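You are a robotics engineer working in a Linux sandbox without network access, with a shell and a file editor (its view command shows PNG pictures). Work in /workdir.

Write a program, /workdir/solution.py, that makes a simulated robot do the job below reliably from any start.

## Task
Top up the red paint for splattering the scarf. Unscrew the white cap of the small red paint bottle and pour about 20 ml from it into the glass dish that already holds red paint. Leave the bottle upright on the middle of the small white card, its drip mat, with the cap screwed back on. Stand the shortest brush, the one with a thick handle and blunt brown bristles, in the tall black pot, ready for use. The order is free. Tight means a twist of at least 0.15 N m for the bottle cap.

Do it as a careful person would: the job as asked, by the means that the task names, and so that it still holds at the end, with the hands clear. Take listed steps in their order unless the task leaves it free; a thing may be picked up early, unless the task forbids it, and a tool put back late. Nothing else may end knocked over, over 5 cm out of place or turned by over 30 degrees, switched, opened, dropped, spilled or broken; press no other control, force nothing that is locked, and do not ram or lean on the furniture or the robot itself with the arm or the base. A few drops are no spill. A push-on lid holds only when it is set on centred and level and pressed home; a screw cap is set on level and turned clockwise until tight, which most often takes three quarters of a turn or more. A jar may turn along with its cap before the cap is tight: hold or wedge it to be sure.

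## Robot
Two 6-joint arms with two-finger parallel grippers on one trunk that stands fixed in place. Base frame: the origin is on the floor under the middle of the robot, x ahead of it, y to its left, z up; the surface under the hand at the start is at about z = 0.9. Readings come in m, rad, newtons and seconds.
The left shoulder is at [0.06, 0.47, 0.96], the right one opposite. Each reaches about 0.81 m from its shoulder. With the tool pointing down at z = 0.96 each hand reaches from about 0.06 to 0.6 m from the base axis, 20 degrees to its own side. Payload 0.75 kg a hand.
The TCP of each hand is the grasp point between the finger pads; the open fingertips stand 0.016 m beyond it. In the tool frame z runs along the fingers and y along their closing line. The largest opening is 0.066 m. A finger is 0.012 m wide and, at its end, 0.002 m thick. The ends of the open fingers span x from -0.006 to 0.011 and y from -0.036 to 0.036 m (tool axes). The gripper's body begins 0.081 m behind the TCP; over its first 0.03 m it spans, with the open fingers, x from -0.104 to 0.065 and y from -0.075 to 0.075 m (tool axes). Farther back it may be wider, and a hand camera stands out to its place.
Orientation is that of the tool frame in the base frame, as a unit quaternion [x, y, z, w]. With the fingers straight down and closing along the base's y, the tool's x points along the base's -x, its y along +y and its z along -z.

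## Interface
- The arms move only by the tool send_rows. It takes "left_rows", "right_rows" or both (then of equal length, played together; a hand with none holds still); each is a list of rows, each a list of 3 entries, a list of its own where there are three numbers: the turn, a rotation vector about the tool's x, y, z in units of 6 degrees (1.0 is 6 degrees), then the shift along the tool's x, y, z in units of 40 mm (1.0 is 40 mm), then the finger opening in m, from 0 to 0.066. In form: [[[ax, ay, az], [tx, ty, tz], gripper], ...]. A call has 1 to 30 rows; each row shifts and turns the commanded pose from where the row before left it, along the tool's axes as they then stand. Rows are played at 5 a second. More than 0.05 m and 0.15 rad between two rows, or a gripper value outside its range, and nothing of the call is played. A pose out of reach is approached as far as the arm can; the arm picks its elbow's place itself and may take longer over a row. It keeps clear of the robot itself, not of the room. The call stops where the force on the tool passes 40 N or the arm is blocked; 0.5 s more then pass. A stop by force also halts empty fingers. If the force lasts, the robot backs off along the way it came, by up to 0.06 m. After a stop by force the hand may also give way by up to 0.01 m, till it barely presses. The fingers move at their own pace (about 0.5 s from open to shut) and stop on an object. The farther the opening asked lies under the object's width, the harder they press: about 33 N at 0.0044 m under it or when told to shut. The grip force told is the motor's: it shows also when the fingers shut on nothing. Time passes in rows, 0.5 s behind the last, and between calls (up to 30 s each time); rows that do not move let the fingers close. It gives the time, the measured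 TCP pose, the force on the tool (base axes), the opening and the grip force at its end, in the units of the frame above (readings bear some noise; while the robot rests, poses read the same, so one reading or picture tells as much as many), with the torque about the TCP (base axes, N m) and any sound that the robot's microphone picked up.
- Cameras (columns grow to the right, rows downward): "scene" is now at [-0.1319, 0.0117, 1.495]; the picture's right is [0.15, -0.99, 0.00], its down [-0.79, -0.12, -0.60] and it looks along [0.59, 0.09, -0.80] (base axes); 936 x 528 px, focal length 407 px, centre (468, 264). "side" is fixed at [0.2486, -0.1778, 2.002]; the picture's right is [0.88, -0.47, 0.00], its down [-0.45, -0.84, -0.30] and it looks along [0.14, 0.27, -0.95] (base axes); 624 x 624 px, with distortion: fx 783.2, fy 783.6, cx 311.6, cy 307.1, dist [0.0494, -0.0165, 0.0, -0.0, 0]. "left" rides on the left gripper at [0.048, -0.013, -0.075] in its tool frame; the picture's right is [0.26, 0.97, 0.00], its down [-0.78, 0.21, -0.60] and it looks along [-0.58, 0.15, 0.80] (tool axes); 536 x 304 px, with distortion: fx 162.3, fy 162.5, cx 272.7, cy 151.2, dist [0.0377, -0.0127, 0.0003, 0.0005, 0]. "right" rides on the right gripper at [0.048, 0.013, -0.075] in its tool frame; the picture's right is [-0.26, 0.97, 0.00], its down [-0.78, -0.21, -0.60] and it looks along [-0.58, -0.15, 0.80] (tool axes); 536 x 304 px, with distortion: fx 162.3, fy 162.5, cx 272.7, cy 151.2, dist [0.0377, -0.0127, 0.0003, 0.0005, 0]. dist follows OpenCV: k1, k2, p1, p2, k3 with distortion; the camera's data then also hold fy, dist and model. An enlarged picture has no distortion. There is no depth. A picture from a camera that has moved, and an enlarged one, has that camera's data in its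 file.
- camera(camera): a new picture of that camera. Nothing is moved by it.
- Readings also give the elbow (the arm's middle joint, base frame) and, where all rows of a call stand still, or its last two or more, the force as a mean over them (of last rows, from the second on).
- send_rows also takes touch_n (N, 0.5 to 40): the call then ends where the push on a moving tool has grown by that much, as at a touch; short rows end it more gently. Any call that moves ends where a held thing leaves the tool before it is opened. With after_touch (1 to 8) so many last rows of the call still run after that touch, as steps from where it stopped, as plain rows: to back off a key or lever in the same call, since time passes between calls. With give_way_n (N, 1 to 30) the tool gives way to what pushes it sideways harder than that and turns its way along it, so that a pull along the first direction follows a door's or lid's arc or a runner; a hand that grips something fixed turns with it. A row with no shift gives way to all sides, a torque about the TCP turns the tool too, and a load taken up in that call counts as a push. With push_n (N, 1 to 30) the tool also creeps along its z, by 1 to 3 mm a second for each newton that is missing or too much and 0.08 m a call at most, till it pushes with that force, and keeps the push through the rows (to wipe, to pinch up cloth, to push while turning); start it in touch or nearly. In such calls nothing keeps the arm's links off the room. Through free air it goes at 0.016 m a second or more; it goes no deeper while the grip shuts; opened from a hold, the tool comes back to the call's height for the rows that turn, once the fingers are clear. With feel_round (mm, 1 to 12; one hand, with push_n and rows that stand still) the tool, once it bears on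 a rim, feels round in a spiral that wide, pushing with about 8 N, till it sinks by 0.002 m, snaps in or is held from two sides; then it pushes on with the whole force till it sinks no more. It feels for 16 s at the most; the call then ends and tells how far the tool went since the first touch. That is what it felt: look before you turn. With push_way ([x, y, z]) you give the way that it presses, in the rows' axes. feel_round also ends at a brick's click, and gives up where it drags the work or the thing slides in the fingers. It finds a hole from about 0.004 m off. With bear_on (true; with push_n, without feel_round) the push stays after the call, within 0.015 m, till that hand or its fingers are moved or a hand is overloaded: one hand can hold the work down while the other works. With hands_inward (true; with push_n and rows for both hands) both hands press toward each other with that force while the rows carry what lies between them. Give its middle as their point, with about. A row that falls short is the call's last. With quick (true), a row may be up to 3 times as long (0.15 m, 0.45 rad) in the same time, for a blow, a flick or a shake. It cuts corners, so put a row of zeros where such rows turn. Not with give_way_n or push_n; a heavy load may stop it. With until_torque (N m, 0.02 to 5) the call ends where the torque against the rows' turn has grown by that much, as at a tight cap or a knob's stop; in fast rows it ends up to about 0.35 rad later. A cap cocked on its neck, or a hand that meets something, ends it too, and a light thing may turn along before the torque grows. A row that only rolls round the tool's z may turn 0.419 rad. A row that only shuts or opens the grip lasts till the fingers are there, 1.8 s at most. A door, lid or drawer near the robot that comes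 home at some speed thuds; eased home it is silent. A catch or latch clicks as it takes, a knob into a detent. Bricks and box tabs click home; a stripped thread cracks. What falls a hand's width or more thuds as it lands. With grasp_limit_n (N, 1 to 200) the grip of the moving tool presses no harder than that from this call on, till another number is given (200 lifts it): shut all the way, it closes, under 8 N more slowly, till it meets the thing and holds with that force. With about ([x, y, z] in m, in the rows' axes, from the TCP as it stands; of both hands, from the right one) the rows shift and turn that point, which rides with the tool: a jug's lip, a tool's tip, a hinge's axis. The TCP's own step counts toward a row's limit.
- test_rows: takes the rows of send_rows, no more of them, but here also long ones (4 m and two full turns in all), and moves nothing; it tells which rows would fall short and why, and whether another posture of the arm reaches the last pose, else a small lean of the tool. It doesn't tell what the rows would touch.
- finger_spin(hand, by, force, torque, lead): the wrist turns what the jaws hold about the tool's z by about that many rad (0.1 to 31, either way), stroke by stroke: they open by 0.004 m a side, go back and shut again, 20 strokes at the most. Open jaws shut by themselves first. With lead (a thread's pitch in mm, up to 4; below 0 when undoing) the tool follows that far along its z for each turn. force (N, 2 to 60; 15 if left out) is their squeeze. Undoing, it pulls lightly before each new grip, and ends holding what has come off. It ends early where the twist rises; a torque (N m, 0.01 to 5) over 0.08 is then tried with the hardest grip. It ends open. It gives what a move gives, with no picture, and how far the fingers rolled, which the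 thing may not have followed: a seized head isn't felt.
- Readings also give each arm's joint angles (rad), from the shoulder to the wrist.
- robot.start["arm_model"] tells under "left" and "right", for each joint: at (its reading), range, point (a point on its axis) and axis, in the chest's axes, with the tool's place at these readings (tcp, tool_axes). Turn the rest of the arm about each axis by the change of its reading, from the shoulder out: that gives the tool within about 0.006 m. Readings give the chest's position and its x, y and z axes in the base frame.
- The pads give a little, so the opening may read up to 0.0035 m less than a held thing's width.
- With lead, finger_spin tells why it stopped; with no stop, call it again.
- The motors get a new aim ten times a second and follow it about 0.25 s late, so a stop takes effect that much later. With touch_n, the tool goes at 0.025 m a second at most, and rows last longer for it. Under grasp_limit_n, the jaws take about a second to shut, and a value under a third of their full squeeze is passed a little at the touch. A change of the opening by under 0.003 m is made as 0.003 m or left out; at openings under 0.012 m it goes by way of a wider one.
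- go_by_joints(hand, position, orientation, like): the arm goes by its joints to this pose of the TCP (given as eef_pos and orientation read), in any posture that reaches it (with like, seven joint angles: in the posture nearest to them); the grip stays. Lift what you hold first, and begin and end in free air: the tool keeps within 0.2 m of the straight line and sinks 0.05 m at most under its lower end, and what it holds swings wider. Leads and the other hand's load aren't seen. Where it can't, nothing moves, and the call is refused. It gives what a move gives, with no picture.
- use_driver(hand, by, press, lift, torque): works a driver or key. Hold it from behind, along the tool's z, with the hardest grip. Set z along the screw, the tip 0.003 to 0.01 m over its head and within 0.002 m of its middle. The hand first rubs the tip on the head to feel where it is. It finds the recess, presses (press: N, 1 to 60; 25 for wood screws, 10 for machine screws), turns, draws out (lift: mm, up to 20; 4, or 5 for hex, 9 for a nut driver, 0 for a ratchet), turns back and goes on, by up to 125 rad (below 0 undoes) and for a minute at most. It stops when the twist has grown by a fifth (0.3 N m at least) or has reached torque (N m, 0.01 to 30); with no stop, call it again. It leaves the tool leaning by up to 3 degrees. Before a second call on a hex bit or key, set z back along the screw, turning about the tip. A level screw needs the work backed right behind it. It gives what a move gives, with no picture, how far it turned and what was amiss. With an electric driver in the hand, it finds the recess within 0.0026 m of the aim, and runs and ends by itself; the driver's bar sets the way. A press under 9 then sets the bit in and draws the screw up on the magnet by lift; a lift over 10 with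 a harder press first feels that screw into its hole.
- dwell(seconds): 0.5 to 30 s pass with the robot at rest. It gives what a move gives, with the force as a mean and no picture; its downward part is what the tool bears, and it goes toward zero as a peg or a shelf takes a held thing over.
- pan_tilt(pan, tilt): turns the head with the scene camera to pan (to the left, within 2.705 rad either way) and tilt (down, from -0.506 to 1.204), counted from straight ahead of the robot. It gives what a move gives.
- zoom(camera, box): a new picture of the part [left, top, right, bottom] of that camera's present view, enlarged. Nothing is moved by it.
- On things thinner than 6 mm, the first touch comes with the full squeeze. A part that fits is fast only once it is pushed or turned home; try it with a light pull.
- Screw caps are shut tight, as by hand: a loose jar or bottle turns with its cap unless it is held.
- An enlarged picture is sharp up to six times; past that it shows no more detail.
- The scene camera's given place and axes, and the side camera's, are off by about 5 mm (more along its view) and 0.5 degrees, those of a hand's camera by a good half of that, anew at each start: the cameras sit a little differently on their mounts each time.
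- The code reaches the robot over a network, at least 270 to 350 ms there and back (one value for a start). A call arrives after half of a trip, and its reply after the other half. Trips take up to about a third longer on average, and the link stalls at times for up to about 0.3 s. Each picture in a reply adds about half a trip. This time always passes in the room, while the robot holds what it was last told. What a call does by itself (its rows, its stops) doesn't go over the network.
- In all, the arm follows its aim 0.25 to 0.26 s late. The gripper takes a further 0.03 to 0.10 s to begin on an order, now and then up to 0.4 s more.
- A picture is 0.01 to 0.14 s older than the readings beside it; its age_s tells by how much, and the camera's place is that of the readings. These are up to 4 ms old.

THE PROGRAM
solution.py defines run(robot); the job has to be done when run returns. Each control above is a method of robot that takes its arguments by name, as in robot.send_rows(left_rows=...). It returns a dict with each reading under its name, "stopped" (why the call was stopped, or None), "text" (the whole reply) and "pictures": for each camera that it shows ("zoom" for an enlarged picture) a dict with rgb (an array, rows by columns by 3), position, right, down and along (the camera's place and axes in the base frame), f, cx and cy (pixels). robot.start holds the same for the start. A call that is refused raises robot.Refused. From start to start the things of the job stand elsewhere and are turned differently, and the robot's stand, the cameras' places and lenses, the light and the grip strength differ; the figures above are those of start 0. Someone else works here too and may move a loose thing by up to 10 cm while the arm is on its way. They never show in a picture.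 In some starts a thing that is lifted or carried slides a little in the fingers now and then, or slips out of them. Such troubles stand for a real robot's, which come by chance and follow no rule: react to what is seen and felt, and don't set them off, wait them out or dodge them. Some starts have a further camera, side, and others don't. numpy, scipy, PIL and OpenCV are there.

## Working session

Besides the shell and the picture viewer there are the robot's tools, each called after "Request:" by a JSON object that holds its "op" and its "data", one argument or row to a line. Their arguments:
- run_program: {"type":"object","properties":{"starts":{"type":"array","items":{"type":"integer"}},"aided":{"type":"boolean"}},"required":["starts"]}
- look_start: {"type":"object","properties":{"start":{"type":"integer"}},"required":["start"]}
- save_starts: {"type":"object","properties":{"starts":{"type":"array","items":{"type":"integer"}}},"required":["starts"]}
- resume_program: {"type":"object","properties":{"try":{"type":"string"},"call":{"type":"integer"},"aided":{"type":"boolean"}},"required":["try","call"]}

Start 0 reads:
time_s: 0.0
left_eef_pos: [0.2881, 0.2068, 1.2125]
left_orientation: [0.0, 1.0, 0.004, -0.003]
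left_ft_force: [-0.4, 0.5, -0.1]
left_moment: [0.03, 0.03, 0.02]
left_opening: 0.0659
left_grip_force: 0.0
left_joint angles: [0.857, 0.131, 0.0, 0.869, 0.0, 2.154, 0.855]
left_elbow: [0.124, 0.396, 1.2498]
right_eef_pos: [0.3005, -0.47, 1.1583]
right_orientation: [-0.002, 1.0, -0.001, -0.003]
right_ft_force: [-0.9, -0.4, 0.7]
right_moment: [0.03, 0.04, 0.02]
right_opening: 0.0659
right_grip_force: 0.1
right_joint angles: [0.0, -0.335, 0.0, 1.583, -0.002, 1.901, -0.003]
right_elbow: [0.0171, -0.47, 1.2629]
chest position: [0.0, 0.0002, 0.9602]
chest axes: [[1.0, 0.0, 0.0], [0.0, 1.0, 0.0], [0.0, 0.0, 1.0]]
head pan, tilt: [0.155, 0.93]
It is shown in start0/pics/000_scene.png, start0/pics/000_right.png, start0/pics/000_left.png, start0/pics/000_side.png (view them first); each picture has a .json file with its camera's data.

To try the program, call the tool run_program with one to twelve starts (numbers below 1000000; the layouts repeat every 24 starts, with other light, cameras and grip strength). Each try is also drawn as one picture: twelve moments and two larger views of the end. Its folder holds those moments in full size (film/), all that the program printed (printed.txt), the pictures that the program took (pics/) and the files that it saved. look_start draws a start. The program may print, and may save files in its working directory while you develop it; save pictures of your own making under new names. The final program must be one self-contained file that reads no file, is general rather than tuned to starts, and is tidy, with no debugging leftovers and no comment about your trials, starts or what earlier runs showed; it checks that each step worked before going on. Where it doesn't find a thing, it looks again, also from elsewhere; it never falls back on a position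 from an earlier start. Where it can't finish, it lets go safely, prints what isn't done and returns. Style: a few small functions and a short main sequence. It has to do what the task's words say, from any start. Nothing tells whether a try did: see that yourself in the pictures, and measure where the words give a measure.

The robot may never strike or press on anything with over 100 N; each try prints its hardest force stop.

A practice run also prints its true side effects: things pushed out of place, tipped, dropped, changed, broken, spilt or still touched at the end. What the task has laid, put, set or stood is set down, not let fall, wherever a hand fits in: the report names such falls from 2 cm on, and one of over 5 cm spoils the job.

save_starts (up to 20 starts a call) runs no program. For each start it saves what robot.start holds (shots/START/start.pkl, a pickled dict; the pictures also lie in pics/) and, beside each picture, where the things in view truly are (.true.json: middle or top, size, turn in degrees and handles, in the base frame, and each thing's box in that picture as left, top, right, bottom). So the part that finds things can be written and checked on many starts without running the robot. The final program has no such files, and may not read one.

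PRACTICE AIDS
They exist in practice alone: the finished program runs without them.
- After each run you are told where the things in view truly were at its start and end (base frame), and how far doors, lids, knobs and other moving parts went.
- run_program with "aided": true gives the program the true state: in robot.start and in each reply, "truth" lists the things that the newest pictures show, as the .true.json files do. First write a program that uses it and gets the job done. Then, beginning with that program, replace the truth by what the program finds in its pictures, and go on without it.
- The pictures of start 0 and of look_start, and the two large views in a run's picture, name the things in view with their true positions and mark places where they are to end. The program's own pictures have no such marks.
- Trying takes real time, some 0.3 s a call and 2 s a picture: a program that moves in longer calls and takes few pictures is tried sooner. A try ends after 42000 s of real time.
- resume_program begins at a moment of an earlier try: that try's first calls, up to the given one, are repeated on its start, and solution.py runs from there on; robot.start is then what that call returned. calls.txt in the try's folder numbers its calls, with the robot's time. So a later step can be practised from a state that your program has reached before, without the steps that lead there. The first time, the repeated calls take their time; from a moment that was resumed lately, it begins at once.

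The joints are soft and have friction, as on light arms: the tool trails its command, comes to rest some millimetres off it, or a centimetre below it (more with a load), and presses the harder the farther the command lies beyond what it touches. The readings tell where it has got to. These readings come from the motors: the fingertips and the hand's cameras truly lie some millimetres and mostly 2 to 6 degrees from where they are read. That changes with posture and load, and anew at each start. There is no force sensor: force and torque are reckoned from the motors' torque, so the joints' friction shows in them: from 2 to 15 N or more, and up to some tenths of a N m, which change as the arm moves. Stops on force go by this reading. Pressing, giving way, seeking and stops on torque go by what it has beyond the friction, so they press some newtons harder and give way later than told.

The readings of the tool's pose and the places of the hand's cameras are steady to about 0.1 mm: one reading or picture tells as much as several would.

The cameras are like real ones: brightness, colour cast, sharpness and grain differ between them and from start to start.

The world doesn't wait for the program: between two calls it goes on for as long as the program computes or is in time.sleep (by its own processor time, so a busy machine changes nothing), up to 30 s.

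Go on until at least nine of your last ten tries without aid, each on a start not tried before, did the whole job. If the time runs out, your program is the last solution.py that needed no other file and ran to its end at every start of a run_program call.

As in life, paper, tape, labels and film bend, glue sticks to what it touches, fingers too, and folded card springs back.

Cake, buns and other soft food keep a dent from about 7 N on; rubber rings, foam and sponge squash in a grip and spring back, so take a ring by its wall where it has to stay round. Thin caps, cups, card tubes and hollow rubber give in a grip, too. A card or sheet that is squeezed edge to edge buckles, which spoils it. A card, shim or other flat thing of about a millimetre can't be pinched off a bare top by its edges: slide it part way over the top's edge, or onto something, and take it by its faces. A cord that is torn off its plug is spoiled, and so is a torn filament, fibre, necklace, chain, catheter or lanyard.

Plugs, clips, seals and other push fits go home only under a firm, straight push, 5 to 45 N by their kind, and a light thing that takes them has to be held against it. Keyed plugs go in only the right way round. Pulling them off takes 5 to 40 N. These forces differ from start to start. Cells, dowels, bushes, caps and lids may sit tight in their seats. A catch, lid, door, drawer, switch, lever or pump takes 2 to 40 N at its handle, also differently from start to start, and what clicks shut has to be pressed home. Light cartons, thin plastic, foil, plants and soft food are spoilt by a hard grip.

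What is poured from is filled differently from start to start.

```bash
cd /workdir; ls -laR . | head -50; nproc; free -g; python3 -c "import cv2, scipy, numpy, sys; print(cv2.__version__, scipy.__version__, numpy.__version__, sys.version)"; cat start0/pics/*.json
```

```text
.:
total 16
drwxr-xr-x  4 agent agent 4096 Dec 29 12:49 .
drwxr-xr-x 22 root  root  4096 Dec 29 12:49 ..
drwxr-xr-x  2 agent agent 4096 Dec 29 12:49 pics
drwxr-xr-x  3 agent agent 4096 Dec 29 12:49 start0

./pics:
total 8
drwxr-xr-x 2 agent agent 4096 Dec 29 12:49 .
drwxr-xr-x 4 agent agent 4096 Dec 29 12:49 ..

./start0:
total 12
drwxr-xr-x 3 agent agent 4096 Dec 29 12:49 .
drwxr-xr-x 4 agent agent 4096 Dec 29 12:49 ..
drwxr-xr-x 2 agent agent 4096 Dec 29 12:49 pics

./start0/pics:
total 1500
drwxr-xr-x 2 agent agent   4096 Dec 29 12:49 .
drwxr-xr-x 3 agent agent   4096 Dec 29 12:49 ..
-rw-r--r-- 1 agent agent    275 Jan  1  1970 000_left.json
-rw-r--r-- 1 agent agent 257993 Jan  1  1970 000_left.png
-rw-r--r-- 1 agent agent    278 Jan  1  1970 000_right.json
-rw-r--r-- 1 agent agent 172259 Jan  1  1970 000_right.png
-rw-r--r-- 1 agent agent    196 Jan  1  1970 000_scene.json
-rw-r--r-- 1 agent agent 627995 Jan  1  1970 000_scene.png
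-rw-r--r-- 1 agent agent    271 Jan  1  1970 000_side.json
-rw-r--r-- 1 agent agent 444679 Jan  1  1970 000_side.png
2
               total        used        free      shared  buff/cache   available
Mem:               3           0           3           0           0           3
Swap:              0           0           0
4.12.0 1.16.1 2.3.5 3.13.15 (main, Aug  5 2026, 12:25:43) [GCC 15.3.0]
{"position": [0.2407, 0.1938, 1.287], "right": [-0.2557, 0.9667, 0.0109], "down": [0.7801, 0.1997, 0.5928], "along": [0.5709, 0.1601, -0.8052], "f": 162.3, "cx": 272.7, "cy": 151.2, "fy": 162.5, "dist": [0.0377, -0.0127, 0.0003, 0.0005, 0], "model": "radial", "age_s": 0.046}{"position": [0.253, -0.4566, 1.2341], "right": [0.2534, 0.9673, -0.0018], "down": [0.7805, -0.2033, 0.5912], "along": [0.5715, -0.1512, -0.8066], "f": 162.3, "cx": 272.7, "cy": 151.2, "fy": 162.5, "dist": [0.0377, -0.0127, 0.0003, 0.0005, 0], "model": "radial", "age_s": 0.039}{"position": [-0.1319, 0.0117, 1.495], "right": [0.1542, -0.988, 0.0], "down": [-0.7918, -0.1236, -0.5982], "along": [0.591, 0.0923, -0.8014], "f": 407.2, "cx": 468.0, "cy": 264.0, "age_s": 0.025}{"position": [0.2486, -0.1778, 2.002], "right": [0.8803, -0.4743, 0.0], "down": [-0.4523, -0.8394, -0.3013], "along": [0.1429, 0.2652, -0.9535], "f": 783.2, "cx": 311.6, "cy": 307.1, "fy": 783.6, "dist": [0.0494, -0.0165, 0.0, -0.0, 0], "model": "radial", "age_s": 0.088}
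```

View /workdir/start0/pics/000_scene.png

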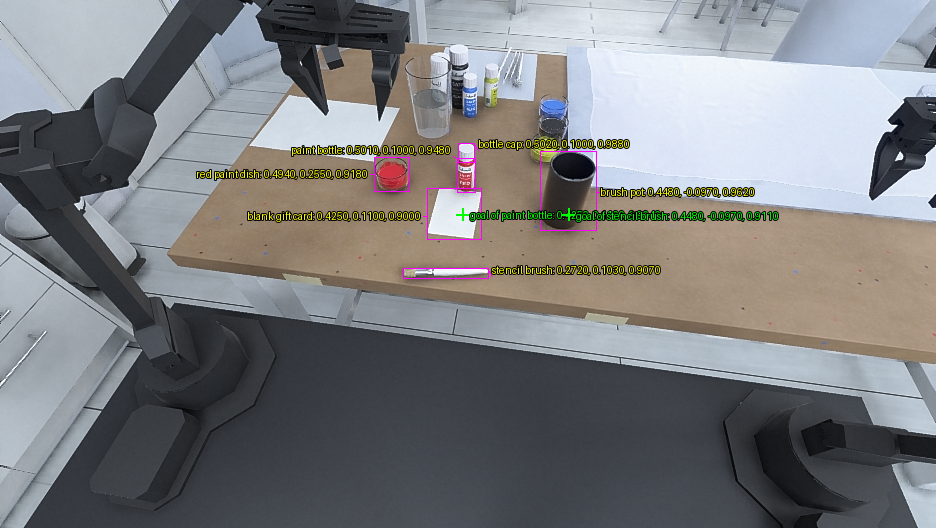

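View /workdir/start0/pics/000_side.png

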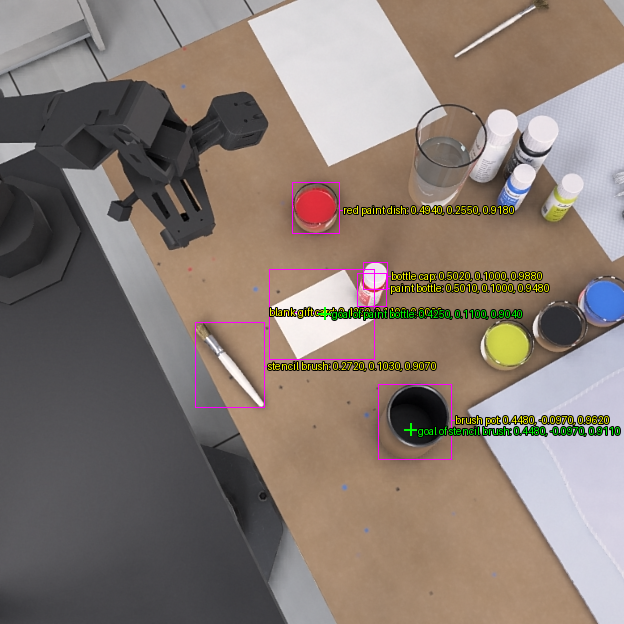

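View /workdir/start0/pics/000_left.png

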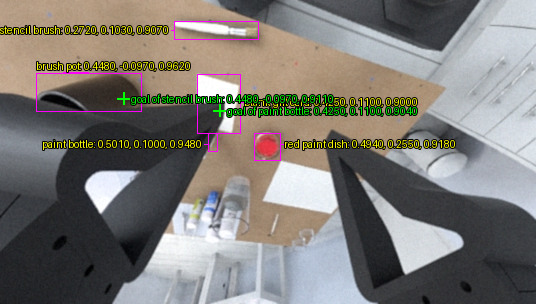

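View /workdir/start0/pics/000_right.png

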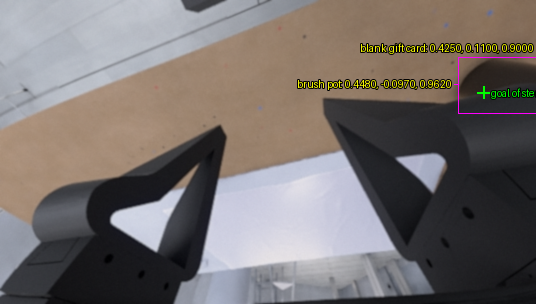

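Request:
{"op": "save_starts", "data": {
  "starts": [0,1,2,3,4,5,6,7,8,9,10,11,12,13,14,15,16,17,18,19]
}}

```text
shots/0: start.pkl, pics/000_scene.true.json, pics/000_right.true.json, pics/000_left.true.json, pics/000_side.true.json
shots/1: start.pkl, pics/000_scene.true.json, pics/000_right.true.json, pics/000_left.true.json, pics/000_side.true.json
shots/2: start.pkl, pics/000_scene.true.json, pics/000_right.true.json, pics/000_left.true.json, pics/000_side.true.json
shots/3: start.pkl, pics/000_scene.true.json, pics/000_right.true.json, pics/000_left.true.json, pics/000_side.true.json
shots/4: start.pkl, pics/000_scene.true.json, pics/000_right.true.json, pics/000_left.true.json, pics/000_side.true.json
shots/5: start.pkl, pics/000_scene.true.json, pics/000_right.true.json, pics/000_left.true.json, pics/000_side.true.json
shots/6: start.pkl, pics/000_scene.true.json, pics/000_right.true.json, pics/000_left.true.json, pics/000_side.true.json
shots/7: start.pkl, pics/000_scene.true.json, pics/000_right.true.json, pics/000_left.true.json, pics/000_side.true.json
shots/8: start.pkl, pics/000_scene.true.json, pics/000_right.true.json, pics/000_left.true.json, pics/000_side.true.json
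shots/9: start.pkl, pics/000_scene.true.json, pics/000_right.true.json, pics/000_left.true.json, pics/000_side.true.json
shots/10: start.pkl, pics/000_scene.true.json, pics/000_right.true.json, pics/000_left.true.json, pics/000_side.true.json
shots/11: start.pkl, pics/000_scene.true.json, pics/000_right.true.json, pics/000_left.true.json, pics/000_side.true.json
shots/12: start.pkl, pics/000_scene.true.json, pics/000_right.true.json, pics/000_left.true.json, pics/000_side.true.json
shots/13: start.pkl, pics/000_scene.true.json, pics/000_right.true.json, pics/000_left.true.json, pics/000_side.true.json
shots/14: start.pkl, pics/000_scene.true.json, pics/000_right.true.json, pics/000_left.true.json, pics/000_side.true.json
shots/15: start.pkl, pics/000_scene.true.json, pics/000_right.true.json, pics/000_left.true.json, pics/000_side.true.json
shots/16: start.pkl, pics/000_scene.true.json, pics/000_right.true.json, pics/000_left.true.json, pics/000_side.true.json
shots/17: start.pkl, pics/000_scene.true.json, pics/000_right.true.json, pics/000_left.true.json, pics/000_side.true.json
shots/18: start.pkl, pics/000_scene.true.json, pics/000_right.true.json, pics/000_left.true.json, pics/000_side.true.json
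shots/19: start.pkl, pics/000_scene.true.json, pics/000_right.true.json, pics/000_left.true.json, pics/000_side.true.json
```

Request:
{"op": "save_starts", "data": {
  "starts": [20,21,22,23,24,25,26,27,28,29,30,31,32,33,34,35,36,37,38,39]
}}

```text
shots/20: start.pkl, pics/000_scene.true.json, pics/000_right.true.json, pics/000_left.true.json, pics/000_side.true.json
shots/21: start.pkl, pics/000_scene.true.json, pics/000_right.true.json, pics/000_left.true.json, pics/000_side.true.json
shots/22: start.pkl, pics/000_scene.true.json, pics/000_right.true.json, pics/000_left.true.json, pics/000_side.true.json
shots/23: start.pkl, pics/000_scene.true.json, pics/000_right.true.json, pics/000_left.true.json, pics/000_side.true.json
shots/24: start.pkl, pics/000_scene.true.json, pics/000_right.true.json, pics/000_left.true.json, pics/000_side.true.json
shots/25: start.pkl, pics/000_scene.true.json, pics/000_right.true.json, pics/000_left.true.json, pics/000_side.true.json
shots/26: start.pkl, pics/000_scene.true.json, pics/000_right.true.json, pics/000_left.true.json, pics/000_side.true.json
shots/27: start.pkl, pics/000_scene.true.json, pics/000_right.true.json, pics/000_left.true.json, pics/000_side.true.json
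shots/28: start.pkl, pics/000_scene.true.json, pics/000_right.true.json, pics/000_left.true.json, pics/000_side.true.json
shots/29: start.pkl, pics/000_scene.true.json, pics/000_right.true.json, pics/000_left.true.json, pics/000_side.true.json
shots/30: start.pkl, pics/000_scene.true.json, pics/000_right.true.json, pics/000_left.true.json, pics/000_side.true.json
shots/31: start.pkl, pics/000_scene.true.json, pics/000_right.true.json, pics/000_left.true.json, pics/000_side.true.json
shots/32: start.pkl, pics/000_scene.true.json, pics/000_right.true.json, pics/000_left.true.json, pics/000_side.true.json
shots/33: start.pkl, pics/000_scene.true.json, pics/000_right.true.json, pics/000_left.true.json, pics/000_side.true.json
shots/34: start.pkl, pics/000_scene.true.json, pics/000_right.true.json, pics/000_left.true.json, pics/000_side.true.json
shots/35: start.pkl, pics/000_scene.true.json, pics/000_right.true.json, pics/000_left.true.json, pics/000_side.true.json
shots/36: start.pkl, pics/000_scene.true.json, pics/000_right.true.json, pics/000_left.true.json, pics/000_side.true.json
shots/37: start.pkl, pics/000_scene.true.json, pics/000_right.true.json, pics/000_left.true.json, pics/000_side.true.json
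shots/38: start.pkl, pics/000_scene.true.json, pics/000_right.true.json, pics/000_left.true.json, pics/000_side.true.json
shots/39: start.pkl, pics/000_scene.true.json, pics/000_right.true.json, pics/000_left.true.json, pics/000_side.true.json
```

```bash
cd /workdir; ls shots/0 shots/0/pics; cat shots/0/pics/000_scene.true.json; echo; cat shots/0/pics/000_side.true.json; python3 -c "
import pickle, numpy as np
s=pickle.load(open('shots/0/start.pkl','rb'))
for k,v in s.items():
    if k=='pictures':
        for c,p in v.items(): print(c,{a:(b if a!='rgb' else b.shape) for a,b in p.items()})
    else: print(k,':',v)
"
```

```text
shots/0:
pics
start.pkl

shots/0/pics:
000_left.json
000_left.png
000_left.true.json
000_right.json
000_right.png
000_right.true.json
000_scene.json
000_scene.png
000_scene.true.json
000_side.json
000_side.png
000_side.true.json
{"time_s": 0.0, "things": [{"name": "paint bottle", "centre": [0.501, 0.1, 0.948], "size": [0.034, 0.034, 0.094], "yaw": -90.0, "tilt": 1, "foot_top_z": [0.9, 0.995], "box": [457, 158, 475, 192]}, {"name": "red paint dish", "centre": [0.494, 0.255, 0.918], "size": [0.069, 0.069, 0.036], "yaw": 154.0, "tilt": 0, "foot_top_z": [0.9, 0.936], "box": [374, 157, 409, 191]}, {"name": "blank gift card", "centre": [0.425, 0.11, 0.9], "size": [0.127, 0.089, 0.001], "yaw": 0.0, "tilt": 0, "foot_top_z": [0.9, 0.901], "box": [427, 188, 481, 239]}, {"name": "stencil brush", "centre": [0.272, 0.103, 0.907], "size": [0.147, 0.016, 0.016], "yaw": 101.0, "tilt": 1, "foot_top_z": [0.897, 0.916], "box": [403, 268, 488, 278]}, {"name": "brush pot", "centre": [0.448, -0.097, 0.962], "size": [0.08, 0.08, 0.125], "yaw": -63.0, "tilt": 0, "foot_top_z": [0.9, 1.025], "box": [540, 151, 596, 230]}, {"name": "bottle cap", "centre": [0.502, 0.1, 0.988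], "size": [0.03, 0.03, 0.022], "yaw": -90.0, "tilt": 1, "foot_top_z": [0.977, 1.0], "box": [458, 143, 474, 162]}]}
{"time_s": 0.0, "things": [{"name": "paint bottle", "centre": [0.501, 0.1, 0.948], "size": [0.034, 0.034, 0.094], "yaw": -90.0, "tilt": 1, "foot_top_z": [0.9, 0.995], "box": [357, 273, 386, 306]}, {"name": "red paint dish", "centre": [0.494, 0.255, 0.918], "size": [0.069, 0.069, 0.036], "yaw": 154.0, "tilt": 0, "foot_top_z": [0.9, 0.936], "box": [292, 182, 339, 233]}, {"name": "blank gift card", "centre": [0.425, 0.11, 0.9], "size": [0.127, 0.089, 0.001], "yaw": 0.0, "tilt": 0, "foot_top_z": [0.9, 0.901], "box": [269, 269, 374, 359]}, {"name": "stencil brush", "centre": [0.272, 0.103, 0.907], "size": [0.147, 0.016, 0.016], "yaw": 101.0, "tilt": 1, "foot_top_z": [0.897, 0.916], "box": [195, 322, 264, 407]}, {"name": "brush pot", "centre": [0.448, -0.097, 0.962], "size": [0.08, 0.08, 0.125], "yaw": -63.0, "tilt": 0, "foot_top_z": [0.9, 1.025], "box": [378, 384, 451, 459]}, {"name": "bottle cap", "centre": [0.502, 0.1, 0.988], "size": [0.03, 0.03, 0.022], "yaw": -90.0, "tilt": 1, "foot_top_z": [0.977, 1.0], "box": [363, 262, 387, 289]}]}stopped : None
text : time_s: 0.0
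left_eef_pos: [0.2881, 0.2068, 1.2125]
left_orientation: [0.0, 1.0, 0.004, -0.003]
left_ft_force: [-0.4, 0.5, -0.1]
left_moment: [0.03, 0.03, 0.02]
left_opening: 0.0659
left_grip_force: 0.0
left_joint angles: [0.857, 0.131, 0.0, 0.869, 0.0, 2.154, 0.855]
left_elbow: [0.124, 0.396, 1.2498]
right_eef_pos: [0.3005, -0.47, 1.1583]
right_orientation: [-0.002, 1.0, -0.001, -0.003]
right_ft_force: [-0.9, -0.4, 0.7]
right_moment: [0.03, 0.04, 0.02]
right_opening: 0.0659
right_grip_force: 0.1
right_joint angles: [0.0, -0.335, 0.0, 1.583, -0.002, 1.901, -0.003]
right_elbow: [0.0171, -0.47, 1.2629]
chest position: [0.0, 0.0002, 0.9602]
chest axes: [[1.0, 0.0, 0.0], [0.0, 1.0, 0.0], [0.0, 0.0, 1.0]]
head pan, tilt: [0.155, 0.93]
time_s : 0.0
left_eef_pos : [0.2881, 0.2068, 1.2125]
left_orientation : [0.0, 1.0, 0.004, -0.003]
left_ft_force : [-0.4, 0.5, -0.1]
left_moment : [0.03, 0.03, 0.02]
left_opening : 0.0659
left_grip_force : 0.0
left_joint angles : [0.857, 0.131, 0.0, 0.869, 0.0, 2.154, 0.855]
left_elbow : [0.124, 0.396, 1.2498]
right_eef_pos : [0.3005, -0.47, 1.1583]
right_orientation : [-0.002, 1.0, -0.001, -0.003]
right_ft_force : [-0.9, -0.4, 0.7]
right_moment : [0.03, 0.04, 0.02]
right_opening : 0.0659
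right_grip_force : 0.1
right_joint angles : [0.0, -0.335, 0.0, 1.583, -0.002, 1.901, -0.003]
right_elbow : [0.0171, -0.47, 1.2629]
chest position : [0.0, 0.0002, 0.9602]
chest axes : [[1.0, 0.0, 0.0], [0.0, 1.0, 0.0], [0.0, 0.0, 1.0]]
head pan, tilt : [0.155, 0.93]
scene {'position': array([-0.1319,  0.0117,  1.495 ]), 'right': array([ 0.1542, -0.988 ,  0.    ]), 'down': array([-0.7918, -0.1236, -0.5982]), 'along': array([ 0.591 ,  0.0923, -0.8014]), 'f': 407.2, 'cx': 468.0, 'cy': 264.0, 'age_s': 0.025, 'rgb': (528, 936, 3)}
right {'position': array([ 0.253 , -0.4566,  1.2341]), 'right': array([ 0.2534,  0.9673, -0.0018]), 'down': array([ 0.7805, -0.2033,  0.5912]), 'along': array([ 0.5715, -0.1512, -0.8066]), 'f': 162.3, 'cx': 272.7, 'cy': 151.2, 'fy': 162.5, 'dist': array([ 0.0377, -0.0127,  0.0003,  0.0005,  0.    ]), 'model': 'radial', 'age_s': 0.039, 'rgb': (304, 536, 3)}
left {'position': array([0.2407, 0.1938, 1.287 ]), 'right': array([-0.2557,  0.9667,  0.0109]), 'down': array([0.7801, 0.1997, 0.5928]), 'along': array([ 0.5709,  0.1601, -0.8052]), 'f': 162.3, 'cx': 272.7, 'cy': 151.2, 'fy': 162.5, 'dist': array([ 0.0377, -0.0127,  0.0003,  0.0005,  0.    ]), 'model': 'radial', 'age_s': 0.046, 'rgb': (304, 536, 3)}
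side {'position': array([ 0.2486, -0.1778,  2.002 ]), 'right': array([ 0.8803, -0.4743,  0.    ]), 'down': array([-0.4523, -0.8394, -0.3013]), 'along': array([ 0.1429,  0.2652, -0.9535]), 'f': 783.2, 'cx': 311.6, 'cy': 307.1, 'fy': 783.6, 'dist': array([ 0.0494, -0.0165,  0.    , -0.    ,  0.    ]), 'model': 'radial', 'age_s': 0.088, 'rgb': (624, 624, 3)}
arm_model : {'left': {'at': [0.85661, 0.1302, 0.0, 0.86882, 0.0, 2.15339, 0.85591], 'range': [[-3.05433, 3.05433], [-1.81514, 1.22173], [0.0, 0.0], [0.03491, 3.10669], [-3.05433, 3.05433], [-1.8326, 2.19911], [-3.05433, 3.05433]], 'point': [[0.06, 0.47, -0.048], [0.06, 0.47, 0.0], [0.06, 0.47, 0.0], [0.1242, 0.3959, 0.2897], [0.2343, 0.2688, 0.3979], [0.2894, 0.2053, 0.4521], [0.2887, 0.2061, 0.3473]], 'axis': [[0.0, 0.0, -1.0], [0.7557, 0.6549, 0.0], [0.0, 0.0, 0.0], [0.7557, 0.6549, 0.0], [-0.5508, 0.6355, -0.5411], [0.7557, 0.6549, 0.0], [0.0071, -0.0082, 0.9999]], 'slides': [False, False, False, False, False, False, False], 'tcp': [0.2881, 0.2069, 0.2523], 'tool_axes': [[-1.0, -0.0001, 0.0063], [-0.0001, 1.0, 0.0082], [-0.0063, 0.0082, -0.9999]]}, 'right': {'at': [0.00087, -0.3358, 0.0, 1.58336, -0.00122, 1.90066, -0.00349], 'range': [[-3.05433, 3.05433], [-1.81514, 1.22173], [0.0, 0.0], [0.03491, 3.10669], [-3.05433, 3.05433], [-1.8326, 2.19911], [-3.05433, 3.05433]], 'point': [[0.06, -0.47, -0.0481], [0.06, -0.47, 0.0], [0.06, -0.47, 0.0], [0.0174, -0.47, 0.3029], [0.207, -0.4699, 0.3664], [0.3018, -0.4698, 0.3982], [0.3011, -0.4699, 0.2934]], 'axis': [[0.0, 0.0, 1.0], [-0.0008, 1.0, 0.0], [0.0, 0.0, 0.0], [-0.0008, 1.0, 0.0], [0.9482, 0.0008, 0.3177], [-0.0004, 1.0, -0.0012], [-0.0067, -0.0012, -1.0]], 'slides': [False, False, False, False, False, False, False], 'tcp': [0.3006, -0.47, 0.1984], 'tool_axes': [[-1.0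, -0.003, 0.0059], [-0.003, 1.0, -0.0012], [-0.0059, -0.0012, -1.0]]}}
```

```bash
cd /workdir; mkdir -p dev; cat > dev/mont.py <<'E'
import sys, cv2, numpy as np
def mont(ims, cols, scale=1.0, labels=None):
    out=[]
    for i,im in enumerate(ims):
        im=cv2.resize(im,None,fx=scale,fy=scale,interpolation=cv2.INTER_AREA if scale<1 else cv2.INTER_CUBIC).copy()
        if labels: cv2.putText(im,str(labels[i]),(5,20),0,0.6,(0,255,255),2)
        out.append(im)
    h=max(i.shape[0] for i in out); w=max(i.shape[1] for i in out)
    rows=(len(out)+cols-1)//cols
    M=np.zeros((rows*h,cols*w,3),np.uint8)
    for i,im in enumerate(out):
        r,c=divmod(i,cols); M[r*h:r*h+im.shape[0],c*w:c*w+im.shape[1]]=im
    return M
E
python3 -c "
import sys; sys.path.insert(0,'dev')
from mont import *
import json,pickle
for k in range(2):
    ims=[cv2.imread(f'shots/{s}/pics/000_scene.png') for s in range(12*k,12*k+12)]
    cv2.imwrite(f'dev/m{k}.png',mont(ims,3,0.7,list(range(12*k,12*k+12))))
for s in range(40):
    t=json.load(open(f'shots/{s}/pics/000_scene.true.json'))['things']
    st=pickle.load(open(f'shots/{s}/start.pkl','rb'))
    print(s,' '.join('%s %s %d|'%(x['name'].split()[-1],x['centre'][:2],x['yaw']) for x in t if x['name']!='bottle cap'), 'z',t[0]['foot_top_z'], st['left_eef_pos'],st['right_eef_pos'],st['head pan, tilt'], st['chest position'], list(st['pictures']))
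"
```

```text
0 bottle [0.501, 0.1] -90| dish [0.494, 0.255] 154| card [0.425, 0.11] 0| brush [0.272, 0.103] 101| pot [0.448, -0.097] -63| z [0.9, 0.995] [0.2881, 0.2068, 1.2125] [0.3005, -0.47, 1.1583] [0.155, 0.93] [0.0, 0.0002, 0.9602] ['scene', 'right', 'left', 'side']
1 bottle [0.501, -0.1] -90| dish [0.369, 0.02] -17| card [0.425, -0.09] 0| brush [0.336, -0.234] -80| pot [0.443, -0.308] 169| dish [0.631, -0.262] 70| z [0.9, 0.995] [0.3003, 0.4699, 1.1581] [0.303, -0.2884, 1.2123] [0.065, 0.991] [0.0, -0.0001, 0.9598] ['scene', 'right', 'left', 'side']
2 bottle [0.501, 0.0] -90| dish [0.442, 0.129] -6| card [0.425, 0.01] 0| brush [0.307, 0.02] -57| pot [0.452, -0.152] -10| z [0.9, 0.995] [0.3003, 0.4707, 1.1582] [0.3004, -0.4696, 1.158] [-0.251, 0.796] [0.0001, -0.0001, 0.9598] ['scene', 'right', 'left', 'side']Traceback (most recent call last):
  File "<string>", line 11, in <module>
    print(s,' '.join('%s %s %d|'%(x['name'].split()[-1],x['centre'][:2],x['yaw']) for x in t if x['name']!='bottle cap'), 'z',t[0]['foot_top_z'], st['left_eef_pos'],st['right_eef_pos'],st['head pan, tilt'], st['chest position'], list(st['pictures']))
            ~~~~~~~~^^^^^^^^^^^^^^^^^^^^^^^^^^^^^^^^^^^^^^^^^^^^^^^^^^^^^^^^^^^^^^^^^^^^^^^^^^^^^^^^^^^^^^^^^^^^^^^^^^^^
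  File "<string>", line 11, in <genexpr>
    print(s,' '.join('%s %s %d|'%(x['name'].split()[-1],x['centre'][:2],x['yaw']) for x in t if x['name']!='bottle cap'), 'z',t[0]['foot_top_z'], st['left_eef_pos'],st['right_eef_pos'],st['head pan, tilt'], st['chest position'], list(st['pictures']))
                                                                        ~^^^^^^^
KeyError: 'yaw'
```

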